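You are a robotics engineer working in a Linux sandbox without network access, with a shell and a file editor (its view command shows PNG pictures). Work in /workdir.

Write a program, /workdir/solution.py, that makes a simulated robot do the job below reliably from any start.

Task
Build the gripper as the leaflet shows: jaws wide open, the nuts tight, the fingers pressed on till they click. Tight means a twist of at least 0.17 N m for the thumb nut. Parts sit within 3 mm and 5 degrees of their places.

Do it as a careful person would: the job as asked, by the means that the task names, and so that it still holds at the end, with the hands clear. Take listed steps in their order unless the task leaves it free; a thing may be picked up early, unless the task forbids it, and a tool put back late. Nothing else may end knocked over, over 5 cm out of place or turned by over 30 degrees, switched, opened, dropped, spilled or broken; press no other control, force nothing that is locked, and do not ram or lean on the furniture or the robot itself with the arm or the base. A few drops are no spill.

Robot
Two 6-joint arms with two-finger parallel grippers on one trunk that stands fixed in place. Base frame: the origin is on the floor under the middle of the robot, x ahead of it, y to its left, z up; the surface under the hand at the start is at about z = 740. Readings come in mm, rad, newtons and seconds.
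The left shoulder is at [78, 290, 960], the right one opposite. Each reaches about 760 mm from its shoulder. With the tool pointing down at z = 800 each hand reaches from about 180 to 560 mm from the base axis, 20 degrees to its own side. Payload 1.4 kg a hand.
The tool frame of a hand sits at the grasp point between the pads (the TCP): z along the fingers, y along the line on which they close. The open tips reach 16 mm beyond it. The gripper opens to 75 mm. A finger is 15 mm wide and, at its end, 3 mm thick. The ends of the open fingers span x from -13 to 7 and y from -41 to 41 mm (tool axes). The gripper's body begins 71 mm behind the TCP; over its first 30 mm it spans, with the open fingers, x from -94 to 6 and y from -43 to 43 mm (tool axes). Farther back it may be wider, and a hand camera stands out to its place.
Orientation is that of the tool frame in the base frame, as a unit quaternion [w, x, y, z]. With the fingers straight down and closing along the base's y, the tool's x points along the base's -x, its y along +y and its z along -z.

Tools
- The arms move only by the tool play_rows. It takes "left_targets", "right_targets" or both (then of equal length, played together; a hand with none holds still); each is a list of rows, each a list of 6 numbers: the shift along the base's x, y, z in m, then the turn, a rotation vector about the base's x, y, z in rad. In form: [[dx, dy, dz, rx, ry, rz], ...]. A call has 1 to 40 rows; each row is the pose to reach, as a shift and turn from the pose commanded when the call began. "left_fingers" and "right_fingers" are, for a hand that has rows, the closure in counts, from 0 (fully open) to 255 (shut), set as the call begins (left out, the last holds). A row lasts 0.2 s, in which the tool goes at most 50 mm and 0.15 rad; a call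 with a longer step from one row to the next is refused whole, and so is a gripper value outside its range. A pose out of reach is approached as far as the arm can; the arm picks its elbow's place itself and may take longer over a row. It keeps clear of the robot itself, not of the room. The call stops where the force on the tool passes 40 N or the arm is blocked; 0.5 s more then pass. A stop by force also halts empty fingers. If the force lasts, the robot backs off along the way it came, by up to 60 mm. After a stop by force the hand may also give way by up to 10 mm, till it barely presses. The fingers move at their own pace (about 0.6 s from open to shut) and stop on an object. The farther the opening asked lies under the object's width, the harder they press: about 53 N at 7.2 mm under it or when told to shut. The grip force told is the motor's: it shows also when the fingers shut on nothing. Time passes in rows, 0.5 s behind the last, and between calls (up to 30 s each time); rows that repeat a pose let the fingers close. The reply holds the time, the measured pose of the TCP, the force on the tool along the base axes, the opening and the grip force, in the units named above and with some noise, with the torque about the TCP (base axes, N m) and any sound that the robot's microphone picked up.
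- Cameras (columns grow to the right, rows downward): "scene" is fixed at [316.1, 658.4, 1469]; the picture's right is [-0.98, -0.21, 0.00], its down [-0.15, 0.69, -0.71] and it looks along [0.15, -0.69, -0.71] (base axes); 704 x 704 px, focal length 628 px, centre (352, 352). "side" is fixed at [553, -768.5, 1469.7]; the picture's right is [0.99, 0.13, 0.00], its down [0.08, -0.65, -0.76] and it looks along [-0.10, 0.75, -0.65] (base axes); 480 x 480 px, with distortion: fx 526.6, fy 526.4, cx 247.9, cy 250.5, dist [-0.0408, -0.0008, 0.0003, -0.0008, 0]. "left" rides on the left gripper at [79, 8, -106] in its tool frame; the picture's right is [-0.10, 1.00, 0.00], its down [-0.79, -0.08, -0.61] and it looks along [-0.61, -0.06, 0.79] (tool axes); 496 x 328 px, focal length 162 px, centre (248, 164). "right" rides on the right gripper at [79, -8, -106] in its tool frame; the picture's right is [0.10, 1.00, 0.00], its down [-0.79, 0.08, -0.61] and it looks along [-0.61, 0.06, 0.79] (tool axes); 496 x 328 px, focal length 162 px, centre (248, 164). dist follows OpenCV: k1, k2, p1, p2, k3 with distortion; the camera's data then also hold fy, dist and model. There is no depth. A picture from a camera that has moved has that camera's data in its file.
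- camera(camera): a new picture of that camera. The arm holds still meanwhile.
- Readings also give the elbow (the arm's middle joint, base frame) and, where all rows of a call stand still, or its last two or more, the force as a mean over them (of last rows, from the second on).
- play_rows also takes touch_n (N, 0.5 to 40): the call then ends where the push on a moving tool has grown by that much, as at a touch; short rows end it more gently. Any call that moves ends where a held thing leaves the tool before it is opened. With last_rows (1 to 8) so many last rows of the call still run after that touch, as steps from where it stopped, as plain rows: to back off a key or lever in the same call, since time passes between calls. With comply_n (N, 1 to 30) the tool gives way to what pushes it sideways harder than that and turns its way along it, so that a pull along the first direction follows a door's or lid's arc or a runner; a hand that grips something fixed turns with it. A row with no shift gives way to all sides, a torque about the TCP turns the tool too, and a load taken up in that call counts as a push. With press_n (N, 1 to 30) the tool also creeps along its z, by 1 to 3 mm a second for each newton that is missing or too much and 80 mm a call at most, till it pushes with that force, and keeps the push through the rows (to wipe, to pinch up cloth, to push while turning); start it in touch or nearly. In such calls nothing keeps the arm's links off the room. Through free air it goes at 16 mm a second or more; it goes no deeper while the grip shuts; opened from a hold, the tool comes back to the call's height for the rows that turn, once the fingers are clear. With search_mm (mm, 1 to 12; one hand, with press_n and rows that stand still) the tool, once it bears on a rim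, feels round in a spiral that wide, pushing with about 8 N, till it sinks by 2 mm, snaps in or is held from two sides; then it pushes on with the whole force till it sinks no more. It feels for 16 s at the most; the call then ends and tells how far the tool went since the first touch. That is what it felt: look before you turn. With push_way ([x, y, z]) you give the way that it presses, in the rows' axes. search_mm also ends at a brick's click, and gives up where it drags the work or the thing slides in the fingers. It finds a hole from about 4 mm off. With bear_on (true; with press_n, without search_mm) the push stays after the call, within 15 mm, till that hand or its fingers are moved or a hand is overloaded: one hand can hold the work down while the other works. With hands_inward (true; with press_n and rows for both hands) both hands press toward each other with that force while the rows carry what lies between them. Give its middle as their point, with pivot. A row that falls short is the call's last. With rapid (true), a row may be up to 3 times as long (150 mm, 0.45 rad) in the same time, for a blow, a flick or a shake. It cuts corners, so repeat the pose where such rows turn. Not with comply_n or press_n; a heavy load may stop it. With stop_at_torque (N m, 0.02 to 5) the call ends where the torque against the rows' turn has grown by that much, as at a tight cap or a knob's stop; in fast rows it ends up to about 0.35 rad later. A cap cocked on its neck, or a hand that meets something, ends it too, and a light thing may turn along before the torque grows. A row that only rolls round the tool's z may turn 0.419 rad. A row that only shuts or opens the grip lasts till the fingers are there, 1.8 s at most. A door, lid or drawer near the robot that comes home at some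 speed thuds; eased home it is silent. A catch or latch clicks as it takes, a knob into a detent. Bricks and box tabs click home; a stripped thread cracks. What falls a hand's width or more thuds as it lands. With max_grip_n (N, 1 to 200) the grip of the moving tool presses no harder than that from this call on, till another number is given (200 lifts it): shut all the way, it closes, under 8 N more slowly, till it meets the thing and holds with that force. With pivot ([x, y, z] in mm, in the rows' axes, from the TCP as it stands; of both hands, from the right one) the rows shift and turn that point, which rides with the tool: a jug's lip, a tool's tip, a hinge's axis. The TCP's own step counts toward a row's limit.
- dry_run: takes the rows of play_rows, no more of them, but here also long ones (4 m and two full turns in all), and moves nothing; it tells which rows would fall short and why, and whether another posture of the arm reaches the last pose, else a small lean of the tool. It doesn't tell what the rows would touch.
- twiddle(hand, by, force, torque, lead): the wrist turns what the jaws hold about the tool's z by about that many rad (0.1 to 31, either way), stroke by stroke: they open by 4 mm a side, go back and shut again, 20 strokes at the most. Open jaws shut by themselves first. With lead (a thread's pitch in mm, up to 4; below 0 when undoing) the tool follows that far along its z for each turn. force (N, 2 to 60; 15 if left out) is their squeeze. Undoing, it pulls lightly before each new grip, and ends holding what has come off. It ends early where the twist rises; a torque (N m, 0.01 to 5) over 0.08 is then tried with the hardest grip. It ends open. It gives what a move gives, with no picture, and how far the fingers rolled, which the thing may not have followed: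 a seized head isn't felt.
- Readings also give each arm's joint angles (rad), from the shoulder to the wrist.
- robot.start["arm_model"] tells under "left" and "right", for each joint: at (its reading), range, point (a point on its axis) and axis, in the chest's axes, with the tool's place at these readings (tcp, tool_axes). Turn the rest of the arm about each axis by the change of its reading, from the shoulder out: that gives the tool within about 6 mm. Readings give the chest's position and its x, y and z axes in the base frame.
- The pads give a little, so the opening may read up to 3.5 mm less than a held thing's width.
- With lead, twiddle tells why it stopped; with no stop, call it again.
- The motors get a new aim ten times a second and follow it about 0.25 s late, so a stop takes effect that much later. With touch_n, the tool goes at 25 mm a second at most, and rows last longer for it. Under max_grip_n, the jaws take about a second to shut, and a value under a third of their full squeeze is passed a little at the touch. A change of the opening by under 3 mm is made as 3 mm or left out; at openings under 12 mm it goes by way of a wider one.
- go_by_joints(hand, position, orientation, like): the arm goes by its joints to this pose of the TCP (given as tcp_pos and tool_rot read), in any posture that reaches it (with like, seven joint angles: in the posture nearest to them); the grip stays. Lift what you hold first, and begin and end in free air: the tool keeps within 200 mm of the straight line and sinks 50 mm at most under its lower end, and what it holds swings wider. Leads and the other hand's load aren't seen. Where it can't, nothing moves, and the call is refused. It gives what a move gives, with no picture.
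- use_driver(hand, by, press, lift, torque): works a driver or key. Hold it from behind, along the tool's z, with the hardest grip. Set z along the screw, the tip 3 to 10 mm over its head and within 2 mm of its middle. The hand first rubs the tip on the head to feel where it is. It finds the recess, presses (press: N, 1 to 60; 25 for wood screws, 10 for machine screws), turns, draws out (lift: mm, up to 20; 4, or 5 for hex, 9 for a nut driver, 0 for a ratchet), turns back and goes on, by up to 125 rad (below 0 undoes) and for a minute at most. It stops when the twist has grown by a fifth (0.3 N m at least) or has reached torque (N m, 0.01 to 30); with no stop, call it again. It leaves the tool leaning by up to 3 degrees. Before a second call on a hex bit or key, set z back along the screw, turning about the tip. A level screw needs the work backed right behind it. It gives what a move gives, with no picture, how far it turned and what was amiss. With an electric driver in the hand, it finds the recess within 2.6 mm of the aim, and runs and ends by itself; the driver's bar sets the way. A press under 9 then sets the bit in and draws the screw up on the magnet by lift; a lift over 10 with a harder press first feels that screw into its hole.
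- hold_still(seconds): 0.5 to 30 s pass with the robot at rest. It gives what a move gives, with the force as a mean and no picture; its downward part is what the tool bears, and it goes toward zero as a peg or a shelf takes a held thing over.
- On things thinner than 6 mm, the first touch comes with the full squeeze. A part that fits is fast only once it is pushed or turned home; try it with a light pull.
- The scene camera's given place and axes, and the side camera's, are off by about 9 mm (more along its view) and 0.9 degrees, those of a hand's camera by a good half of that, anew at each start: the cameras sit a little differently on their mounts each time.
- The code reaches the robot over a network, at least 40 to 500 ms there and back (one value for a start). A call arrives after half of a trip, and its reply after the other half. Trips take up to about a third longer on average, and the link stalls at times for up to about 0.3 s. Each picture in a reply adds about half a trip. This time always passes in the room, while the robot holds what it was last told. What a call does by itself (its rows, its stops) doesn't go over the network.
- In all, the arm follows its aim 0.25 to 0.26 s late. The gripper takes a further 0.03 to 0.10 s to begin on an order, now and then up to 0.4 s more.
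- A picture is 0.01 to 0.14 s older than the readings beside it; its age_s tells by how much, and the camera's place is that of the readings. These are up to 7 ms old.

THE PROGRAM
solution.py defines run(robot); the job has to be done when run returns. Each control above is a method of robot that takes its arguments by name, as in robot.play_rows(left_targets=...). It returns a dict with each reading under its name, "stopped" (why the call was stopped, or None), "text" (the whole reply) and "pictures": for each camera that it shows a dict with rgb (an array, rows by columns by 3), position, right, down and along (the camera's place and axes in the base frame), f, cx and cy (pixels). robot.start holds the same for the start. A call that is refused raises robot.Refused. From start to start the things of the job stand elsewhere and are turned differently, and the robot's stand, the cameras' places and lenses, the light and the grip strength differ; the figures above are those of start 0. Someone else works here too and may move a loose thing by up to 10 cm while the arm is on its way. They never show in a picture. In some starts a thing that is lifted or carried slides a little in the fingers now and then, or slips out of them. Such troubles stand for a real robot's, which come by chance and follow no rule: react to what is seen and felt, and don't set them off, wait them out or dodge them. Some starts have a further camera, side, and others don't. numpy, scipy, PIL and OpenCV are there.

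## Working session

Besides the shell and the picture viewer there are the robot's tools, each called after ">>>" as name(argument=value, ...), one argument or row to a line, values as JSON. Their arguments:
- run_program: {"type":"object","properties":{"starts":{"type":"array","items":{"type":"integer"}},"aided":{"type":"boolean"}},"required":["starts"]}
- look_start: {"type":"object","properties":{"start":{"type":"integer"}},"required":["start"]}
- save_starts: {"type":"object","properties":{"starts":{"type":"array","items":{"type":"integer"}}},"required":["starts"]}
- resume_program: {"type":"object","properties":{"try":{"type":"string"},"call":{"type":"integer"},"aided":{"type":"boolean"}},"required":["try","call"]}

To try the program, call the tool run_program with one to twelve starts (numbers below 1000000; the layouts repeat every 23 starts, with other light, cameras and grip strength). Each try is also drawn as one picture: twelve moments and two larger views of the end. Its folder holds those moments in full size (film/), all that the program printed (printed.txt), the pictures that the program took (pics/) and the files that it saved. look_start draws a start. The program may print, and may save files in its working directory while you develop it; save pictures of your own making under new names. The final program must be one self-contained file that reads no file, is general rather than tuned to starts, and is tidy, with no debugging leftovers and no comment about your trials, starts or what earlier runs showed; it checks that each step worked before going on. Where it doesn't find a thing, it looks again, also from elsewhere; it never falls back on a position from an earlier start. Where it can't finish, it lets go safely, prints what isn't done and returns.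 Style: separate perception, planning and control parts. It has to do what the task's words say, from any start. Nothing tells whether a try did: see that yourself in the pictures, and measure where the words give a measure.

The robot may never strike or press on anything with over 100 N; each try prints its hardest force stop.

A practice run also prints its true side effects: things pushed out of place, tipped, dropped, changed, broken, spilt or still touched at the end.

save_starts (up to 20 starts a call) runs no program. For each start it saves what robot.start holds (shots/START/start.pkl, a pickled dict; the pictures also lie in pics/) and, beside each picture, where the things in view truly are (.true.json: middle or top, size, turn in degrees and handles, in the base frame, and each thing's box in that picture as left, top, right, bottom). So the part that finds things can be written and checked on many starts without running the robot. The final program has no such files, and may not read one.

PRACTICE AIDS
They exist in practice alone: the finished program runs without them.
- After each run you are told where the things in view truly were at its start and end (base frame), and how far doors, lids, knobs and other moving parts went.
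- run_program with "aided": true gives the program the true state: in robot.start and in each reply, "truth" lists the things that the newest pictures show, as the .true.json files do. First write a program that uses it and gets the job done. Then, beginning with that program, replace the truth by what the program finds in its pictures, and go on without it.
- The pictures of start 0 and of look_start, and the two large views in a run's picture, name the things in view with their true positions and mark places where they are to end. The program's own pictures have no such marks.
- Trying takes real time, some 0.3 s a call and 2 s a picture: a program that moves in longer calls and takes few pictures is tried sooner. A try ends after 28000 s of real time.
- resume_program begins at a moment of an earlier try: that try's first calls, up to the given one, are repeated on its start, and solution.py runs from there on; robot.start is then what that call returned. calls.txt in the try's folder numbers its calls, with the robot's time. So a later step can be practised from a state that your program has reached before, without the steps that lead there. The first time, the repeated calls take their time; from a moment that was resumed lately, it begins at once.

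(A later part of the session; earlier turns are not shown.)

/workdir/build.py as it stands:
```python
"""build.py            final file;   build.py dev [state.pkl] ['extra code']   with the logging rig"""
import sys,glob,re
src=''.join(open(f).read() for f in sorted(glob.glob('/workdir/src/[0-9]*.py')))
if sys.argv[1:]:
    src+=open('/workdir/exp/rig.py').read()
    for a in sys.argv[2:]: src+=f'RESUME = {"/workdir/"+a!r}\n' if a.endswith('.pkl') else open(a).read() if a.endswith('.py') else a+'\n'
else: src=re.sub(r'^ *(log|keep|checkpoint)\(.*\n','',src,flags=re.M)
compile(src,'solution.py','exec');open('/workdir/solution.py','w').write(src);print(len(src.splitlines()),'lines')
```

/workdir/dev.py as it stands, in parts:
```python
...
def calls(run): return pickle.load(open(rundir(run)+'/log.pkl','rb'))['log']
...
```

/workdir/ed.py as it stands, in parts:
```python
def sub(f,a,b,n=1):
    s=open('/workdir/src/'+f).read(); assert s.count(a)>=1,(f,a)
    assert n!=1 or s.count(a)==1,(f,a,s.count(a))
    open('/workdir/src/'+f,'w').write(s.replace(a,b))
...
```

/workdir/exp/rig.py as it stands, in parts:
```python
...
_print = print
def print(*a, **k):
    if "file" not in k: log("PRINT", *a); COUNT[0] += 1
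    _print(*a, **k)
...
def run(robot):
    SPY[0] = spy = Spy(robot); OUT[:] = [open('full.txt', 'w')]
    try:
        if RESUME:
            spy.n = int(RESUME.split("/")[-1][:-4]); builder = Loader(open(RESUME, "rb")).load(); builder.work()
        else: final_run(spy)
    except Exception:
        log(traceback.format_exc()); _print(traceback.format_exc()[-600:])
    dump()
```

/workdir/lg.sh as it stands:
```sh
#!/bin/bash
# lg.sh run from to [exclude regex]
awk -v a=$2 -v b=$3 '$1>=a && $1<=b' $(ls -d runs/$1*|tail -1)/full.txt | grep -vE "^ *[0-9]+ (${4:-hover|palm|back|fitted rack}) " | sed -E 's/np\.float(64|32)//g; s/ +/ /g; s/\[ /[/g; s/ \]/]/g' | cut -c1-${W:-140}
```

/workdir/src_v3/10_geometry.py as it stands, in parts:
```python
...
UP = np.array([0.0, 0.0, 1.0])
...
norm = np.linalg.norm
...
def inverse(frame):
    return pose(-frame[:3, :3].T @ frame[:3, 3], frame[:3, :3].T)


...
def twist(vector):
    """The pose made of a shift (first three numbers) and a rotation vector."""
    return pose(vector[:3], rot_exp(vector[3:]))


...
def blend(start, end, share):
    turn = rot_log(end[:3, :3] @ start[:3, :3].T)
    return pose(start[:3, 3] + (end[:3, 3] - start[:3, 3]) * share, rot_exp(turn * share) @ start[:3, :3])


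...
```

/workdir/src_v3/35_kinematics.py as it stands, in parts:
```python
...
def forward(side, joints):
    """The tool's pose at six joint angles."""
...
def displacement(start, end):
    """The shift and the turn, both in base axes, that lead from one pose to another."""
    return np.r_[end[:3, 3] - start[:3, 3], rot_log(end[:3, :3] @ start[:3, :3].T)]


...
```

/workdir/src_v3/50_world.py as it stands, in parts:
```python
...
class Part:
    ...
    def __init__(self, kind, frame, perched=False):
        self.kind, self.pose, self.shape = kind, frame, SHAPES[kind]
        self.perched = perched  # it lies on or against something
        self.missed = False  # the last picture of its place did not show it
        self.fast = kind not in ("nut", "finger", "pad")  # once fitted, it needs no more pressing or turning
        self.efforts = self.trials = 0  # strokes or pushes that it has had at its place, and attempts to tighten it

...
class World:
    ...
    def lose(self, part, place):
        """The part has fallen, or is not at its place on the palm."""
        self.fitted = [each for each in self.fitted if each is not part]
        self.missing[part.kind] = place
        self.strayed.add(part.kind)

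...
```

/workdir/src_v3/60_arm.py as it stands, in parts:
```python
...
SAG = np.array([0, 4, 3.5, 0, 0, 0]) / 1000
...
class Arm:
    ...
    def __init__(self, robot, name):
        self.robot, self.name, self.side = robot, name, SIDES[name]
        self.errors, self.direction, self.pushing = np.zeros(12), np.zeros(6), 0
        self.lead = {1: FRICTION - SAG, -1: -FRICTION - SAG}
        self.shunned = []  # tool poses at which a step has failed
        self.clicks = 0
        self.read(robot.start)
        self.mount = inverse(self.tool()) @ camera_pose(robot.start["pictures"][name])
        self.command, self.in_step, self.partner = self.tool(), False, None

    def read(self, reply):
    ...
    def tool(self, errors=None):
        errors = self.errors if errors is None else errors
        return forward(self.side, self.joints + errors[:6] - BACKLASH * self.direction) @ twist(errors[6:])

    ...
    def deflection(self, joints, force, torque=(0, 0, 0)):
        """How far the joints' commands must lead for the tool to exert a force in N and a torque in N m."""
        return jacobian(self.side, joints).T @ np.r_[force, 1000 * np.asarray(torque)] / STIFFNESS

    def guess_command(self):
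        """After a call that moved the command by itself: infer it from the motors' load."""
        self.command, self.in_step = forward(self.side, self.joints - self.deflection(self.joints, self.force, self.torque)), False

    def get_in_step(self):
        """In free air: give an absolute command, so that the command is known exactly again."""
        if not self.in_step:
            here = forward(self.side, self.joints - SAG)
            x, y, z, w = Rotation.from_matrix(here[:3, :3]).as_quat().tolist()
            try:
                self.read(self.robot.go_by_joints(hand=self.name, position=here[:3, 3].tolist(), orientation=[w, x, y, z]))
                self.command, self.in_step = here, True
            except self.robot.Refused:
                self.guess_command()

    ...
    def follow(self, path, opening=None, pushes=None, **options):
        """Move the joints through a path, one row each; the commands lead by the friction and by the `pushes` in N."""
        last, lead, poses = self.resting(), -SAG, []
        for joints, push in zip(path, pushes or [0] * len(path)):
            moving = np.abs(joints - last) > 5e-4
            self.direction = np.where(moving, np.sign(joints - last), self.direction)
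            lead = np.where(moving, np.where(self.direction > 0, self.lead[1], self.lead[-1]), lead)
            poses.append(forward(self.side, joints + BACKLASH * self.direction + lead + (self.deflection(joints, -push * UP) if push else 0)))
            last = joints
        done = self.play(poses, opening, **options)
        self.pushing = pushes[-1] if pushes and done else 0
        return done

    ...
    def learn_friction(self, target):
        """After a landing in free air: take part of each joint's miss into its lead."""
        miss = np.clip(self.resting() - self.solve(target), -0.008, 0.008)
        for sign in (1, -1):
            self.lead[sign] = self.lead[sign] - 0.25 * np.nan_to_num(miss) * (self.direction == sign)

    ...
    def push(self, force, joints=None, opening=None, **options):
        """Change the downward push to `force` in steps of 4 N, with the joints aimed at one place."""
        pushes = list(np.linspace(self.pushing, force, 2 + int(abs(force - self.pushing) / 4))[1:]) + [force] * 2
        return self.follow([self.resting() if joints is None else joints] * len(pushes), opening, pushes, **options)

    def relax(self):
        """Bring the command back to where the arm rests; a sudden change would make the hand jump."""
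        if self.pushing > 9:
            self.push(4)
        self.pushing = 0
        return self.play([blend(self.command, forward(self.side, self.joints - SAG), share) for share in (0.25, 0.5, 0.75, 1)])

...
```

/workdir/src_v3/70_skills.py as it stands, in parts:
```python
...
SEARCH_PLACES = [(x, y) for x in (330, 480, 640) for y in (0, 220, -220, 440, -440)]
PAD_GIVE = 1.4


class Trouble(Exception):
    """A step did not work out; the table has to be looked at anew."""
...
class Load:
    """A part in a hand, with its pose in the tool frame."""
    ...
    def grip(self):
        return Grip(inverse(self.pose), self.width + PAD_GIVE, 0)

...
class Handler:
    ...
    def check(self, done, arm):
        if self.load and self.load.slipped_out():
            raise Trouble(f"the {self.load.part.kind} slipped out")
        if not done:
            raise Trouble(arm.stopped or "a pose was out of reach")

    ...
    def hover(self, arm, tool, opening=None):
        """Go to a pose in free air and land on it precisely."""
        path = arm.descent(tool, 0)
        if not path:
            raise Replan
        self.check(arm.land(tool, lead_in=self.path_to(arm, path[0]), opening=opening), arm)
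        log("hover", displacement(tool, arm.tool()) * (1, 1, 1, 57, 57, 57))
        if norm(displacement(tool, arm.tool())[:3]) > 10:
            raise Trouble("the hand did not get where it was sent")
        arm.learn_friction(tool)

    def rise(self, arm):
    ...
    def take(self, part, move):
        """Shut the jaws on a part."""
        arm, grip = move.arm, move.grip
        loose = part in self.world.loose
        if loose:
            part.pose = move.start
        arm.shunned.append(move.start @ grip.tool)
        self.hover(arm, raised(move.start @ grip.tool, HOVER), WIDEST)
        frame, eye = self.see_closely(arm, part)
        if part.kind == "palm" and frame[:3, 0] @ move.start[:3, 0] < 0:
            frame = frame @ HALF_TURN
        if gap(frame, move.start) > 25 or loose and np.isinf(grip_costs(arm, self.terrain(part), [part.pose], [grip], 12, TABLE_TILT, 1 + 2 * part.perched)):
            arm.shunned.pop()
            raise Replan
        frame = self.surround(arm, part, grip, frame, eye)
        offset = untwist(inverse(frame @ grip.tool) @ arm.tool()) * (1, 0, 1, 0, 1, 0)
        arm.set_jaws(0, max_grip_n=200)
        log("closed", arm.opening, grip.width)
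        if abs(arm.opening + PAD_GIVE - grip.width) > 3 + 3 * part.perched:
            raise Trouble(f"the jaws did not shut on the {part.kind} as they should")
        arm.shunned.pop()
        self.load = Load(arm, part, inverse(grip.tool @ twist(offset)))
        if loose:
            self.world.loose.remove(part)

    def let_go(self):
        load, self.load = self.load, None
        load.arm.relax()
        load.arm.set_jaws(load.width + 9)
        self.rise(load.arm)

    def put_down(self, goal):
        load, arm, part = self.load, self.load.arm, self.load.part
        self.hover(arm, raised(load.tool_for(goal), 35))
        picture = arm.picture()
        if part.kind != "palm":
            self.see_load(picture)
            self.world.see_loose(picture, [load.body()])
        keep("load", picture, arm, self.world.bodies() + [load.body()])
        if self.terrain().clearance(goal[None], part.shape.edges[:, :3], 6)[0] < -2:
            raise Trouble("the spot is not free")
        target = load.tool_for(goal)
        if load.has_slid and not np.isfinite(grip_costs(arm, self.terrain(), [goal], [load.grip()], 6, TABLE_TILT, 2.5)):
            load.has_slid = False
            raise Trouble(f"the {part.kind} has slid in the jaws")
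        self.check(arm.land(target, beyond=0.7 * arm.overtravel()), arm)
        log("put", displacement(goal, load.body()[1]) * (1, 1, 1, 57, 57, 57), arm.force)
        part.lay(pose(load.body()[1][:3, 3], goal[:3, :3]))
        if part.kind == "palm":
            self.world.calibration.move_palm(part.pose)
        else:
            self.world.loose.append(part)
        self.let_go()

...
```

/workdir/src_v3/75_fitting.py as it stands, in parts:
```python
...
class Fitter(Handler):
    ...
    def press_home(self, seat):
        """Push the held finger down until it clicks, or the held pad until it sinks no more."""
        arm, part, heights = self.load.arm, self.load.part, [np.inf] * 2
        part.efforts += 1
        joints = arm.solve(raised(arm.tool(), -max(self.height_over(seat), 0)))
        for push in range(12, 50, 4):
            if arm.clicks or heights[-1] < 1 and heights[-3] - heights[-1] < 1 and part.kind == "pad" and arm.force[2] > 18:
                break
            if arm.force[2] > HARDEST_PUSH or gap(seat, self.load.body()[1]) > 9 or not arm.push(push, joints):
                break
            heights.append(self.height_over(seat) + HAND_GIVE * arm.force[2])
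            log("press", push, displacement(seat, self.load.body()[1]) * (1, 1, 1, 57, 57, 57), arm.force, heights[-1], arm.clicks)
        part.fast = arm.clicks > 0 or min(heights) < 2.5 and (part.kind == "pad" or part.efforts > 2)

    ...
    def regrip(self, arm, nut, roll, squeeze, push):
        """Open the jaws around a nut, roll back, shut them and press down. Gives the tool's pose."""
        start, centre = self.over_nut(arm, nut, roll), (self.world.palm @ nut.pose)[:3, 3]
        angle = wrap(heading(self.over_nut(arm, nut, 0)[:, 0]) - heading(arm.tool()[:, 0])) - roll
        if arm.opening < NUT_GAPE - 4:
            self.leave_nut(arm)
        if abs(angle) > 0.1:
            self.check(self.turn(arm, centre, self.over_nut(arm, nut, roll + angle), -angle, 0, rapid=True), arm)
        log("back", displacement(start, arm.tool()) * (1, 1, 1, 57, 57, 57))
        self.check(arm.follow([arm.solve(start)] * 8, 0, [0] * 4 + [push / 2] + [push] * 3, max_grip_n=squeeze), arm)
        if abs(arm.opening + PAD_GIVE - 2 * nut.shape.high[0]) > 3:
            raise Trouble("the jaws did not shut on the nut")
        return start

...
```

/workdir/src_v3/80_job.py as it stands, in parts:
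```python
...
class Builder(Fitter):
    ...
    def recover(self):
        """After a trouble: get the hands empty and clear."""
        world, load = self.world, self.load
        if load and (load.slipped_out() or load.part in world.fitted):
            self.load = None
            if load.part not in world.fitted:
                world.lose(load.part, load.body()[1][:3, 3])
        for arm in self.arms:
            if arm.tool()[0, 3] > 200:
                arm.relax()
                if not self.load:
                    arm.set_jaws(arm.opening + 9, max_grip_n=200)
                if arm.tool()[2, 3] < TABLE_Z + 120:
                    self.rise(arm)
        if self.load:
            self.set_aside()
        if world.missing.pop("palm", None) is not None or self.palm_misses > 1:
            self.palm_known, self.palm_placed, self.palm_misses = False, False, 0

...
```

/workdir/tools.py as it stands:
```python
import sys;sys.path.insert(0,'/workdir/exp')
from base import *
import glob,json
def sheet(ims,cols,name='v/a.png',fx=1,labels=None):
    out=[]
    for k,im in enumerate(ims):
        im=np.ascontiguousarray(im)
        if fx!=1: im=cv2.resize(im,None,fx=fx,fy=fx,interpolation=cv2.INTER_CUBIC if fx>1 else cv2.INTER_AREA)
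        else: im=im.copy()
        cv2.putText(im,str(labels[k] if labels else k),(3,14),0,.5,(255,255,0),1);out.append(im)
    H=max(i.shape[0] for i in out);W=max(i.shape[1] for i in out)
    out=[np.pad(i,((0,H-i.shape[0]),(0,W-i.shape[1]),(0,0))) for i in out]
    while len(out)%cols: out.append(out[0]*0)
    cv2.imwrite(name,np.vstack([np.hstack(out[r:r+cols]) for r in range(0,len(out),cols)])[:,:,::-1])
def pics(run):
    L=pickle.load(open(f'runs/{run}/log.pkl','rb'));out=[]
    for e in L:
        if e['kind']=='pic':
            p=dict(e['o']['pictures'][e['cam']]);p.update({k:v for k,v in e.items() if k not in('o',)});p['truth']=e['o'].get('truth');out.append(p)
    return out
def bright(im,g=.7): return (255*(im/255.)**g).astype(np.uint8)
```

```bash
cd /workdir && for s in 0 4 12; do echo start $s; grep -n "==\|hover\|PRINT\|STOP" runs/019_start$s/full.txt | sed -E 's/ +/ /g' | cut -c1-150 | head -14; done
```

```text
start 0
60: 109 == palm left 2.15 tilt [25, 25] 8 [577.6 62.8 740. ] [345. -40. 740.]
61: 114 hover [ 2.5 0.7 0.2 0.2 -0. 0.1]
66: 129 hover [ -7.1 11.9 -16.7 3.5 1.7 0.2]
68: 129 PRINT Trouble with the palm: the hand did not get where it was sent
70: 136 hover [ -9.9 15. -18.7 3.6 2.3 0.1]
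72: 136 PRINT Trouble with the palm: the hand did not get where it was sent
74: 142 hover [-11.2 15.2 -19. 3.7 2.5 0.2]
76: 142 PRINT Trouble with the palm: the hand did not get where it was sent
78: 148 hover [ -9. 15.6 -18.7 3.6 2.5 0.1]
80: 148 PRINT Trouble with the palm: the hand did not get where it was sent
82: 154 hover [ -9.4 14.9 -17.8 3.6 2.4 0.2]
84: 154 PRINT Trouble with the palm: the hand did not get where it was sent
86: 160 hover [-10.8 14.9 -17.6 3.6 2.3 0.1]
88: 160 PRINT Trouble with the palm: the hand did not get where it was sent
start 4
53: 81 == nut left 0.0 tilt [0, 0] 24 [283.8 37.6 740. ] [395. 170. 740.]
54: 90 hover [ 0.8 -1.4 -0.4 -0.2 -0.2 -0. ]
60: 101 hover [ 0.4 -0.5 -1.5 0.1 -0. -0.3]
66: 108 == palm left 0.42 tilt [10, 10] 8 [501.7 31. 740. ] [330. 0. 740.]
67: 113 hover [-0.7 -0.2 -2. 0. 0.3 -0. ]
71: 123 hover [ -6. 6.1 -13.2 1.4 1.2 0.1]
73: 123 PRINT Trouble with the palm: the hand did not get where it was sent
75: 130 hover [ -6.6 4.1 -18.1 1.2 1.7 -0. ]
77: 130 PRINT Trouble with the palm: the hand did not get where it was sent
79: 135 hover [ -7.3 4.5 -17.8 1.2 1.8 0.1]
81: 135 PRINT Trouble with the palm: the hand did not get where it was sent
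83: 141 hover [ -7.5 3.8 -17.8 1.1 1.8 0. ]
85: 141 PRINT Trouble with the palm: the hand did not get where it was sent
87: 146 hover [ -6.8 4. -18.7 1.2 1.7 0.2]
start 12
52: 77 == palm left 0.05 tilt [0, 0] 8 [410.7 78.7 740. ] [345. 20. 740.]
53: 91 hover [ 2.5 -1.3 1.4 -0.4 -0.5 0. ]
57: 102 hover [ -1. 3.2 -14. 1.1 0. -0.1]
59: 102 PRINT Trouble with the palm: the hand did not get where it was sent
61: 108 hover [ -2.2 0.1 -13.1 0.2 0.2 -0.2]
63: 108 PRINT Trouble with the palm: the hand did not get where it was sent
65: 114 hover [ -1.7 1.4 -13.7 0.2 0.1 -0. ]
67: 114 PRINT Trouble with the palm: the hand did not get where it was sent
69: 120 hover [ -1.4 1.4 -13.5 0.3 0.5 -0.2]
71: 120 PRINT Trouble with the palm: the hand did not get where it was sent
73: 126 hover [ -1. 1. -13.5 0.4 0.2 -0.1]
75: 126 PRINT Trouble with the palm: the hand did not get where it was sent
77: 132 hover [ 0.9 0.5 -12.4 0.2 0.2 -0.1]
79: 132 PRINT Trouble with the palm: the hand did not get where it was sent
```

```bash
cd /workdir && cat > e50.py <<'EOF'
from ed import *
A='src/60_arm.py'; S='src/70_skills.py'; F='src/75_fitting.py'
sub(A,"""        self.clicks = 0
        self.read(robot.start)""","""        self.clicks, self.weight = 0, 0.0
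        self.read(robot.start)""")
sub(A,"""    def guess_command(self):""","""    def neutral(self):
        \"\"\"The command under which the arm, with the weight that it carries, stays where it is.\"\"\"
        return forward(self.side, self.joints - SAG + self.deflection(self.joints, self.weight * UP))

    def guess_command(self):""")
sub(A,"""            here = forward(self.side, self.joints - SAG)
""","""            here = self.neutral()
""")
sub(A,"""lead + (self.deflection(joints, -push * UP) if push else 0)))""","""lead + self.deflection(joints, (self.weight - push) * UP)))""")
sub(A,"""blend(self.command, forward(self.side, self.joints - SAG), share)""","""blend(self.command, self.neutral(), share)""")
sub(S,"""PAD_GIVE = 1.4
""","""PAD_GIVE = 1.4
PALM_WEIGHT = 6.2  # N; the other parts weigh next to nothing
""")
sub(S,"""        if norm(displacement(tool, arm.tool())[:3]) > 10:
            raise Trouble("the hand did not get where it was sent")
        arm.learn_friction(tool)
""","""        if arm.weight:
            return
        if norm(displacement(tool, arm.tool())[:3]) > 10:
            raise Trouble("the hand did not get where it was sent")
        arm.learn_friction(tool)
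""")
sub(S,"""        self.load = Load(arm, part, inverse(grip.tool @ twist(offset)))
""","""        self.load = Load(arm, part, inverse(grip.tool @ twist(offset)))
        arm.weight = PALM_WEIGHT * (part.kind == "palm")
""")
sub(S,"""        load, self.load = self.load, None
        load.arm.relax()""","""        load, self.load = self.load, None
        load.arm.weight = 0
        load.arm.relax()""")
sub('src/80_job.py',"""            self.load = None
            if load.part not in""","""            self.load, load.arm.weight = None, 0
            if load.part not in""")
sub(F,"heights[-1] < 1 and heights[-3] - heights[-1] < 1 and","heights[-1] < 2 and heights[-3] - heights[-1] < 1 and")
sub('exp/rig.py',"_print(traceback.format_exc()[-600:])","_print('END', traceback.format_exc().strip().splitlines()[-1][:80])")
EOF
python3 e50.py; grep -n "def jacobian" -A14 src/35_kinematics.py; for s in 0 4 12 9; do python3 - <<EOF
import dev,numpy as np
np.set_printoptions(precision=2,suppress=True,linewidth=200)
c=dev.calls('019_start$s') if $s not in (1,2) else None
import itertools
seen=0
for k in c:
    o=k['o']
    for h in ('left','right'):
        if 3<o.get(h+'_grip_width',75)<9 and k['name']=='play_rows':
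            seen+=1
            if seen<6: print($s,round(o['time_s']),h,o[h+'_grip_width'],np.array(o[h+'_tcp_pos']),np.array(o[h+'_ft_force']),np.array(o[h+'_ft_torque']))
EOF
done
```

```text
56:def jacobian(side, joints):
57-    tool = forward(side, joints)
58-    return np.array([displacement(tool, forward(side, joints + step)) for step in 1e-4 * np.eye(6)]).T / 1e-4
59-
60-
61-def tool_at(side, position, tilt=0.0, roll=0.0, lean=0.0):
62-    """A tool pose that points down, tilted away from the shoulder, leant sideways and rolled about its own axis."""
63-    away = heading(np.asarray(position) - shoulder(side))
64-    return pose(position, rot_z(away) @ rot_x(lean) @ rot_y(-tilt) @ TOOL_DOWN @ rot_z(roll))
65-
66-
0 122 left 7.4 [568.4  63.8 771.2] [-1.  -1.1  3.5] [0.14 0.05 0.11]
0 123 left 7.4 [549.   73.7 782. ] [-0.8  0.6 -8.4] [ 0.02 -0.01  0.01]
0 129 left 7.4 [335.3 -22.6 790.1] [ 0.3 -0.3 -5.2] [ 0.1  -0.01  0.04]
0 130 left 7.4 [332.5 -19.6 786.5] [-0.7  0.6 -5.2] [-0.02 -0.02  0.02]
0 132 left 7.4 [327.2 -13.5 821.4] [ 0.5 -0.9 -6.7] [-0.01  0.02  0.  ]
4 117 left 7.2 [504.1  34.7 774. ] [ 0.  -0.8  3.8] [ 0.15 -0.08  0.03]
4 119 left 7.2 [500.8  36.9 809.2] [-1.3  1.1 -7.4] [ 0.    0.01 -0.01]
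4 123 left 7.2 [325.6   8.3 794.6] [-0.5 -0.6 -5.5] [0.02 0.01 0.01]
4 125 left 7.2 [325.4   8.8 793.7] [-1.   0.3 -5.1] [0.01 0.01 0.02]
4 126 left 7.2 [323.   11.1 831.4] [ 0.6 -0.9 -6.8] [-0.03 -0.05  0.  ]
12 96 left 7.3 [409.1  90.1 771.1] [ 0.1 -0.4  3.9] [ 0.06 -0.08  0.04]
12 97 left 7.3 [406.7  92.2 806.6] [-1.   0.7 -7.8] [ 0.03 -0.06  0.  ]
12 102 left 7.3 [342.7  36.4 790.9] [-0.1  0.3 -5.3] [0.04 0.03 0.01]
12 103 left 7.3 [344.6  33.8 789.2] [-0.7 -0.4 -6.7] [ 0.    0.06 -0.01]
12 104 left 7.3 [343.9  35.5 825.6] [ 0.2  0.3 -7.4] [0.   0.   0.01]
9 168 left 7.5 [616.5  15.9 772.8] [ 0.8 -1.3  3.7] [0.06 0.07 0.04]
9 169 left 7.5 [600.   23.9 792.8] [-0.4 -0.1 -7.8] [-0.01 -0.01  0.02]
9 175 left 7.5 [335.  -37.9 787.4] [-0.8  0.2 -5.9] [ 0.1  -0.05  0.01]
9 176 left 7.5 [334.7 -34.4 783.5] [ 0.2 -0.3 -5.4] [-0.02 -0.01  0.01]
9 177 left 7.5 [332.1 -27.2 817.6] [ 0.4 -0.5 -7.1] [-0.01 -0.03 -0.01]Traceback (most recent call last):
  File "/workdir/e50.py", line 3, in <module>
    sub(A,"""        self.clicks = 0
    ~~~^^^^^^^^^^^^^^^^^^^^^^^^^^^^^
            self.read(robot.start)""","""        self.clicks, self.weight = 0, 0.0
            ^^^^^^^^^^^^^^^^^^^^^^^^^^^^^^^^^^^^^^^^^^^^^^^^^^^^^^^^^^^^^^^^^^^^^^
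            self.read(robot.start)""")
            ^^^^^^^^^^^^^^^^^^^^^^^^^^
  File "/workdir/ed.py", line 2, in sub
    s=open('/workdir/src/'+f).read(); assert s.count(a)>=1,(f,a)
      ~~~~^^^^^^^^^^^^^^^^^^^
FileNotFoundError: [Errno 2] No such file or directory: '/workdir/src/src/60_arm.py'
```

```bash
cd /workdir && sed -i "s#'src/#'#g; s#sub('exp/rig.py'#sub('../exp/rig.py'#" e50.py && python3 e50.py && python3 build.py dev 'LIMIT[0]=230' && python3 undef.py
```

```text
2429 lines
undefined set()
attrs {'SIZE', 'ORIGIN'}
unused {'__len__', '__getattr__', 'persistent_id', '_', 'persistent_load'}
```

>>> run_program(
  starts=[0,4,12,9],
  aided=true,
)

```text
start 0: the program ran to its end; ended at 296 s after 131 calls; force stops 0; side effects: none; picture: runs/020_start0/film.png
truly, at the start (base frame, mm): gripper palm middle [571.0, 61.0, 760.0], turned -100.0 degrees; pinion middle [695.0, 80.0, 746.0], turned -32.0 degrees; toothed rack middle [572.0, 192.0, 757.0], turned -7.0 degrees; finger pad middle [493.0, 344.0, 753.0], turned -174.0 degrees; keeper strip middle [519.0, -195.0, 752.0], turned -92.0 degrees; toothed rack middle [553.0, 259.0, 757.0], turned 165.0 degrees; finger pad middle [459.0, 96.0, 753.0], turned -89.0 degrees; keeper strip middle [581.0, -197.0, 752.0], turned -92.0 degrees; guide wheel middle [365.0, 49.0, 746.0], turned 28.0 degrees; guide wheel middle [583.0, -338.0, 746.0], turned 160.0 degrees; guide wheel middle [608.0, -66.0, 746.0], turned -124.0 degrees; guide wheel middle [459.0, -168.0, 746.0], turned -89.0 degrees; gripper finger middle [374.0, 286.0, 750.0], turned 80.0 degrees; gripper finger middle [537.0, -90.0, 750.0], turned -82.0 degrees; thumb nut middle [464.0, -107.0, 747.0], turned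 -32.0 degrees; thumb nut middle [666.0, -122.0, 747.0], turned 166.0 degrees
truly, at the end (base frame, mm): gripper palm middle [341.0, -39.0, 760.0], turned 150.0 degrees; pinion middle [695.0, 80.0, 746.0], turned -32.0 degrees; toothed rack middle [572.0, 192.0, 757.0], turned -7.0 degrees; finger pad middle [493.0, 344.0, 753.0], turned -174.0 degrees; keeper strip middle [519.0, -195.0, 752.0], turned -92.0 degrees; toothed rack middle [553.0, 259.0, 757.0], turned 165.0 degrees; finger pad middle [459.0, 96.0, 753.0], turned -89.0 degrees; keeper strip middle [581.0, -197.0, 752.0], turned -92.0 degrees; guide wheel middle [365.0, 49.0, 746.0], turned 28.0 degrees; guide wheel middle [583.0, -338.0, 746.0], turned 160.0 degrees; guide wheel middle [608.0, -66.0, 746.0], turned -124.0 degrees; guide wheel middle [459.0, -168.0, 746.0], turned -89.0 degrees; gripper finger middle [374.0, 286.0, 750.0], turned 80.0 degrees; gripper finger middle [537.0, -90.0, 750.0], turned -82.0 degrees; thumb nut middle [464.0, -107.0, 747.0], turned -32.0 degrees; thumb nut middle [666.0, -122.0, 747.0], turned 166.0 degrees
Trouble with the palm: the palm slipped out
END RuntimeError: dev limit

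start 4: the program ran to its end; ended at 232 s after 104 calls; force stops 0; side effects: none; picture: runs/020_start4/film.png
truly, at the start (base frame, mm): gripper palm middle [503.0, 34.0, 760.0], turned 7.0 degrees; pinion middle [408.0, -321.0, 746.0], turned 151.0 degrees; toothed rack middle [496.0, 528.0, 757.0], turned -168.0 degrees; finger pad middle [621.0, 294.0, 753.0], turned 85.0 degrees; keeper strip middle [564.0, -131.0, 752.0], turned -92.0 degrees; toothed rack middle [316.0, 369.0, 757.0], turned 101.0 degrees; finger pad middle [452.0, 226.0, 753.0], turned -16.0 degrees; keeper strip middle [626.0, -133.0, 752.0], turned -92.0 degrees; guide wheel middle [394.0, -78.0, 746.0], turned 3.0 degrees; guide wheel middle [429.0, -131.0, 746.0], turned -64.0 degrees; guide wheel middle [439.0, -180.0, 746.0], turned -13.0 degrees; guide wheel middle [483.0, -176.0, 746.0], turned 95.0 degrees; gripper finger middle [530.0, 264.0, 750.0], turned 4.0 degrees; gripper finger middle [656.0, 117.0, 750.0], turned 25.0 degrees; thumb nut middle [501.0, -260.0, 747.0], turned 50.0 degrees; thumb nut middle [667.0, 206.0, 747.0], turned -127.0 degrees
truly, at the end (base frame, mm): gripper palm middle [331.0, 4.0, 760.0], turned 31.0 degrees; pinion middle [408.0, -321.0, 746.0], turned 151.0 degrees; toothed rack middle [496.0, 528.0, 757.0], turned -168.0 degrees; finger pad middle [621.0, 294.0, 753.0], turned 85.0 degrees; keeper strip middle [564.0, -131.0, 752.0], turned -92.0 degrees; toothed rack middle [316.0, 369.0, 757.0], turned 101.0 degrees; finger pad middle [452.0, 226.0, 753.0], turned -16.0 degrees; keeper strip middle [626.0, -133.0, 752.0], turned -92.0 degrees; guide wheel middle [394.0, -78.0, 746.0], turned 3.0 degrees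; guide wheel middle [429.0, -131.0, 746.0], turned -64.0 degrees; guide wheel middle [331.0, 57.0, 758.0], turned 17.0 degrees; guide wheel middle [483.0, -176.0, 746.0], turned 95.0 degrees; gripper finger middle [530.0, 264.0, 750.0], turned 4.0 degrees; gripper finger middle [656.0, 117.0, 750.0], turned 25.0 degrees; thumb nut middle [501.0, -260.0, 747.0], turned 50.0 degrees; thumb nut middle [667.0, 206.0, 747.0], turned -127.0 degrees
END RuntimeError: dev limit

start 12: the program ran to its end; ended at 235 s after 102 calls; force stops 0; side effects: none; picture: runs/020_start12/film.png
truly, at the start (base frame, mm): gripper palm middle [405.0, 88.0, 760.0], turned 177.0 degrees; pinion middle [569.0, -194.0, 746.0], turned 132.0 degrees; toothed rack middle [554.0, 446.0, 757.0], turned -35.0 degrees; finger pad middle [625.0, 315.0, 753.0], turned 141.0 degrees; keeper strip middle [569.0, -94.0, 752.0], turned -89.0 degrees; toothed rack middle [294.0, 358.0, 757.0], turned -179.0 degrees; finger pad middle [442.0, 211.0, 753.0], turned -113.0 degrees; keeper strip middle [631.0, -94.0, 752.0], turned -89.0 degrees; guide wheel middle [524.0, -252.0, 746.0], turned -8.0 degrees; guide wheel middle [410.0, -297.0, 746.0], turned -92.0 degrees; guide wheel middle [417.0, -111.0, 746.0], turned -130.0 degrees; guide wheel middle [411.0, -40.0, 746.0], turned -94.0 degrees; gripper finger middle [560.0, 149.0, 750.0], turned -141.0 degrees; gripper finger middle [416.0, 318.0, 750.0], turned 21.0 degrees; thumb nut middle [387.0, 227.0, 747.0], turned -129.0 degrees; thumb nut middle [785.0, -130.0, 747.0], turned -60.0 degrees
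truly, at the end (base frame, mm): gripper palm middle [343.0, 30.0, 760.0], turned -134.0 degrees; pinion middle [569.0, -194.0, 746.0], turned 132.0 degrees; toothed rack middle [554.0, 446.0, 757.0], turned -35.0 degrees; finger pad middle [625.0, 315.0, 753.0], turned 141.0 degrees; keeper strip middle [569.0, -94.0, 752.0], turned -89.0 degrees; toothed rack middle [294.0, 358.0, 757.0], turned -179.0 degrees; finger pad middle [442.0, 211.0, 753.0], turned -113.0 degrees; keeper strip middle [631.0, -94.0, 752.0], turned -89.0 degrees; guide wheel middle [524.0, -252.0, 746.0], turned -8.0 degrees; guide wheel middle [357.0, -22.0, 758.0], turned -47.0 degrees; guide wheel middle [291.0, 43.0, 758.0], turned -100.0 degrees; guide wheel middle [411.0, -40.0, 746.0], turned -94.0 degrees; gripper finger middle [560.0, 149.0, 750.0], turned -141.0 degrees; gripper finger middle [416.0, 318.0, 750.0], turned 21.0 degrees; thumb nut middle [387.0, 227.0, 747.0], turned -129.0 degrees; thumb nut middle [785.0, -130.0, 747.0], turned -60.0 degrees
END RuntimeError: dev limit

start 9: the program ran to its end; ended at 251 s after 108 calls; force stops 0; side effects: none; picture: runs/020_start9/film.png
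truly, at the start (base frame, mm): gripper palm middle [620.0, 15.0, 760.0], turned 179.0 degrees; pinion middle [436.0, -58.0, 746.0], turned 106.0 degrees; toothed rack middle [334.0, 125.0, 757.0], turned 117.0 degrees; finger pad middle [557.0, 213.0, 753.0], turned -140.0 degrees; keeper strip middle [530.0, -202.0, 752.0], turned -91.0 degrees; toothed rack middle [255.0, 258.0, 757.0], turned -175.0 degrees; finger pad middle [675.0, 164.0, 753.0], turned -94.0 degrees; keeper strip middle [592.0, -203.0, 752.0], turned -91.0 degrees; guide wheel middle [466.0, -390.0, 746.0], turned 112.0 degrees; guide wheel middle [590.0, -109.0, 746.0], turned -47.0 degrees; guide wheel middle [278.0, -250.0, 746.0], turned -104.0 degrees; guide wheel middle [455.0, -233.0, 746.0], turned 71.0 degrees; gripper finger middle [362.0, -13.0, 750.0], turned 150.0 degrees; gripper finger middle [442.0, 268.0, 750.0], turned -110.0 degrees; thumb nut middle [629.0, 194.0, 747.0], turned 157.0 degrees; thumb nut middle [783.0, -262.0, 747.0], turned -8.0 degrees
truly, at the end (base frame, mm): gripper palm middle [335.0, -31.0, 760.0], turned 92.0 degrees; pinion middle [436.0, -58.0, 746.0], turned 106.0 degrees; toothed rack middle [334.0, 125.0, 757.0], turned 117.0 degrees; finger pad middle [557.0, 213.0, 753.0], turned -140.0 degrees; keeper strip middle [530.0, -202.0, 752.0], turned -91.0 degrees; toothed rack middle [255.0, 258.0, 757.0], turned -175.0 degrees; finger pad middle [675.0, 164.0, 753.0], turned -94.0 degrees; keeper strip middle [592.0, -203.0, 752.0], turned -91.0 degrees; guide wheel middle [466.0, -390.0, 746.0], turned 112.0 degrees; guide wheel middle [590.0, -109.0, 746.0], turned -47.0 degrees; guide wheel middle [278.0, -250.0, 746.0], turned -104.0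 degrees; guide wheel middle [455.0, -233.0, 746.0], turned 71.0 degrees; gripper finger middle [397.0, 177.0, 750.0], turned -80.0 degrees; gripper finger middle [442.0, 268.0, 750.0], turned -110.0 degrees; thumb nut middle [629.0, 194.0, 747.0], turned 157.0 degrees; thumb nut middle [783.0, -262.0, 747.0], turned -8.0 degrees
END RuntimeError: dev limit
```

```bash
cd /workdir; for s in 0 4 12 9; do echo start $s; grep -A9 "== palm" runs/020_start$s/full.txt | grep -v "pic\| palm left 0\| palm right 0" | sed -E 's/ +/ /g' | cut -c1-150 | head -14; done;  ./lg.sh 020_start0 120 200 'xx' | grep -v pic | head -40
```

```text
start 0
 107 == palm left 2.22 tilt [25, 25] 8 [577.6 62.5 740. ] [345. -40. 740.]
 112 hover [ 2.5 1. 0. -0.1 -0.2 0.1]
 116 landed [0.5 1.3 1.1] [-1.1 1.2 -0.7] [-1.1 0.2 1.3]
 117 closed 7.4 8
 119 STOP 56 play_rows stopped in row 4 (left hand): the held thing left the tool; the commanded pose is now the measured one
 119 TROUBLE 
 119 PRINT Trouble with the palm: the palm slipped out
 119 -- checkpoint 56 ['palm'] cpu 18
 122 -- checkpoint 58 ['palm'] cpu 18
--
 192 == palm left 2.08 tilt [20, 20] 8 [574.2 64.2 740. ] [345. -40. 740.]
 202 hover [ 0.65 0.43 0.36 -0.08 -0.12 -0.06]
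 205 landed [2.2 1.2 3.6] [-2.6 2. -2.8] [-0.1 0.4 1.2]
 208 landed [ 0.8 -0.8 2.2] [-1.7 -0.4 -1.7] [ 0.8 -1. 1.3]
start 4
 122 hover [ 0.3 -1. -2.3 0.1 0.1 -0.2]
 125 landed [ 0.7 -1.5 2.3] [-1.9 -0.8 -2. ] [-0.4 -1.3 0.1]
 128 landed [ 1.1 -0. 0.1] [-0.85 0.67 0.05] [ 0.6 -0.2 0.7]
 129 closed 7.2 8
 135 hover [-0.9 -1.1 0.5 -0.3 -0.1 -0.1]
 138 put [-1. -0. 0.8 -0.2 0.2 0.2] [-1.6 0.4 0. ]
start 12
 90 hover [ 2.3 -0.4 0.8 -0. -0.4 -0. ]
 93 landed [ 0.63 0.38 -0.5 ] [0.06 0.74 0.5 ] [ 1. 0.4 -0.1]
 94 closed 7.3 8
 100 hover [ 0.9 0.1 1. -0. -0.5 -0.2]
 103 put [ 2. -0.1 1.2 -0.4 -0.2 -0.2] [ 0.2 -0.6 -1.6]
start 9
 156 == palm left 4.65 tilt [35, 35] 8 [618.8 4.9 740. ] [330. -40. 740.]
 161 hover [ 0.5 -0.3 2.9 0. -0.3 0.1]
 164 landed [0.7 0.2 4.2] [-2.8 0.5 -3.1] [-0.7 -0.5 0. ]
 167 landed [ 1.1 -1. 2.9] [-2.8 -0.3 -1.5] [-0.2 -0.3 1.1]
 170 landed [-0.51 0.8 -0.14] [ 0.78 0.41 -0.38] [-0.5 1.1 0.3]
 171 closed 7.5 8
 178 hover [ 2. 1.8 -0.2 0.3 -0.7 -0. ]
 181 put [ 1. 0.5 1.7 0.2 -0.3 -0.2] [-0.8 1.5 0.3]
 122 -- checkpoint 58 ['palm'] cpu 18
 128 find palm 0.98 398 [574.8 63.2 739.]
 135 palm left 0.97 440 [0.03 0.34 -0.84 0.21 0.06 -0.02]
 138 palm left 0.98 446 [-1.2 0.4 -0.3 0.2 0.1 -0.1]
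 144 palm left 0.96 434 [-0.52 0.1 -0.59 0.16 0.04 -0.17]
 147 palm left 0.99 401 [-0.95 -0.19 0.86 0.15 0.14 0.06]
 151 palm left 0.97 412 [-0.02 -0.07 -0.22 -0.07 -0.04 0.06]
 154 palm left 0.99 403 [-0.7 -0.7 1.1 -0.3 0.2 -0.]
 154 errors left 6 [5.2 0.9 1.8 -19.8 3. -27. -0. -0.6 -1. -0.3 0. -0.6] [574.1 64.5 1.4]
 166 palm right 0.97 392 [-1.1 -0.8 0.1 0.1 0. -0.]
 171 palm right 0.97 444 [-0.06 0.14 -0.89 -0.23 -0.01 0.19]
 176 palm right 0.95 428 [1.1 0.8 1.2 0.1 -0.2 0.1]
 181 palm right 0.99 382 [0.35 -0.02 -0.18 0.08 -0.08 -0.]
 184 palm right 0.99 388 [0.05 -0.4 0.13 0.02 -0. -0.08]
 186 palm right 0.98 400 [0.43 0.45 -0.16 0.12 -0.03 0.03]
 186 errors right 6 [-3.4 -4. 14. -33.1 -7.5 14.3 -0.2 1. -0. 0.1 0.1 0.3] [574.2 64.2 1.4]
 192 scene palm 0.98 398 [-0.41 0.44 0.3 -0.01 0.03 0.14]
 192 inventory {'wheel': 4, 'pinion': 1, 'rack': 2, 'keeper': 2, 'nut': 4, 'finger': 2, 'pad': 2} 0
 192 == palm left 2.08 tilt [20, 20] 8 [574.2 64.2 740.] [345. -40. 740.]
```

```bash
cd /workdir && python3 - <<EOF
import dev,numpy as np
np.set_printoptions(precision=2,suppress=True,linewidth=200)
c=dev.calls('020_start0')
for k in c:
    o=k['o']
    if 115<o['time_s']<123 or 208<o['time_s']<222:
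        h='left'
        print(k['n'],round(o['time_s'],1),o[h+'_grip_width'],o[h+'_finger_force'],np.array(o[h+'_tcp_pos']),np.array(o[h+'_ft_force']),np.array(o[h+'_ft_torque']), len(k['kw'].get('left_targets',[])),o.get('heard'))
        if k['n']==56: print(np.array(k['kw']['left_targets'])*[1000,1000,1000,57,57,57]); print(o['text'][:600])
EOF
```

```text
Traceback (most recent call last):
  File "<stdin>", line 6, in <module>
KeyError: 'time_s'
```

```bash
cd /workdir && python3 - <<EOF
import dev,numpy as np
np.set_printoptions(precision=2,suppress=True,linewidth=200)
c=dev.calls('020_start0')
for k in c:
    o=k['o']
    if 115<o.get('time_s',0)<123 or 208<o.get('time_s',0)<222:
        h='left'
        print(k['n'],round(o['time_s'],1),o[h+'_grip_width'],o[h+'_finger_force'],np.array(o[h+'_tcp_pos']),np.array(o[h+'_ft_force']),np.array(o[h+'_ft_torque']), len(k['kw'].get('left_targets',[])),o.get('heard'))
        if k['n']==56: print(np.array(k['kw']['left_targets'])*[1000,1000,1000,57,57,57]); print(o['text'][:300])
EOF
```

```text
54 115.8 21.8 0.1 [568.3  65.4 770.5] [-1.1  0.2  1.3] [0.01 0.   0.01] 10 None
55 117.2 7.4 52.9 [568.9  64.  770.6] [ 0.  -0.6  4.4] [0.12 0.12 0.06] 3 None
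56 119.0 0.0 41.0 [586.1  55.7 869.6] [-1.3 -0.4 -0.7] [-0.05  0.   -0.02] 4 None
[[ 13.09  -6.27  41.87  -1.68  -3.86   0.37]
 [ 26.18 -12.55  83.73  -3.35  -7.72   0.74]
 [ 24.67 -11.8  100.42  -3.36  -7.73   0.74]
 [ 23.1  -11.02 117.07  -3.36  -7.73   0.74]]
time_s: 119.0
left_tcp_pos: [586.1, 55.7, 869.6]
left_tool_rot: [0.259, -0.033, 0.965, -0.015]
left_ft_force: [-1.3, -0.4, -0.7]
left_ft_torque: [-0.05, 0.0, -0.02]
left_grip_width: 0.0
left_finger_force: 41.0
left_joint angles: [0.461, 1.063, 0.0, 0.696, 0.897, 1.784, 0.478]
left_elbow: [285.2, 188
57 120.5 0.0 40.7 [585.7  56.3 869. ] [ 2.9 -1.5  1. ] [ 0.01 -0.02  0.  ] 4 None
58 121.9 10.0 0.1 [585.2  56.7 867.2] [ 3.7 -1.8  0.3] [ 0.01 -0.01  0.  ] 3 None
59 122.8 10.0 0.0 [585.   56.4 867.1] [ 2.1 -1.4 -0.1] [-0.01  0.03  0.01] 0 None
95 210.9 21.7 0.0 [566.8  66.7 771.8] [-0.2 -0.2  0.8] [-0.03 -0.01  0.05] 11 None
96 212.4 7.4 53.6 [566.8  66.4 771.6] [-1.1  1.6  3.7] [0.09 0.03 0.06] 3 None
97 213.9 7.4 52.7 [563.6  67.2 814.7] [ 0.8 -0.5 -7.6] [-0.01  0.    0.01] 4 None
98 220.3 7.4 53.0 [346.4 -36.9 808.5] [-1.  -0.2 -5.4] [ 0.08 -0.02  0.01] 28 None
```

```bash
cd /workdir && cat > e51.py <<'EOF'
from ed import *
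sub('70_skills.py',"""        arm.weight = PALM_WEIGHT * (part.kind == "palm")
""","""        if part.kind == "palm":
            arm.weight = arm.pushing = PALM_WEIGHT
            self.check(arm.push(0), arm)
""")
sub('75_fitting.py',"""        if abs(arm.opening + PAD_GIVE - 2 * nut.shape.high[0]) > 3:
            raise Trouble""","""        missed_before, nut.missed = nut.missed, abs(arm.opening + PAD_GIVE - 2 * nut.shape.high[0]) > 3
        if nut.missed:
            if missed_before:
                self.world.lose(nut, centre)
            raise Trouble""")
sub('50_world.py',"# the last picture of its place did not show it","# the last look or grip at its place did not find it")
EOF
python3 e51.py; python3 build.py dev 'LIMIT[:]=2900,9' && python3 undef.py; rm -rf src_v4; cp -r src src_v4
```

```text
2434 lines
undefined set()
attrs {'ORIGIN', 'SIZE'}
unused {'persistent_load', 'persistent_id', '__len__', '_', '__getattr__'}
```

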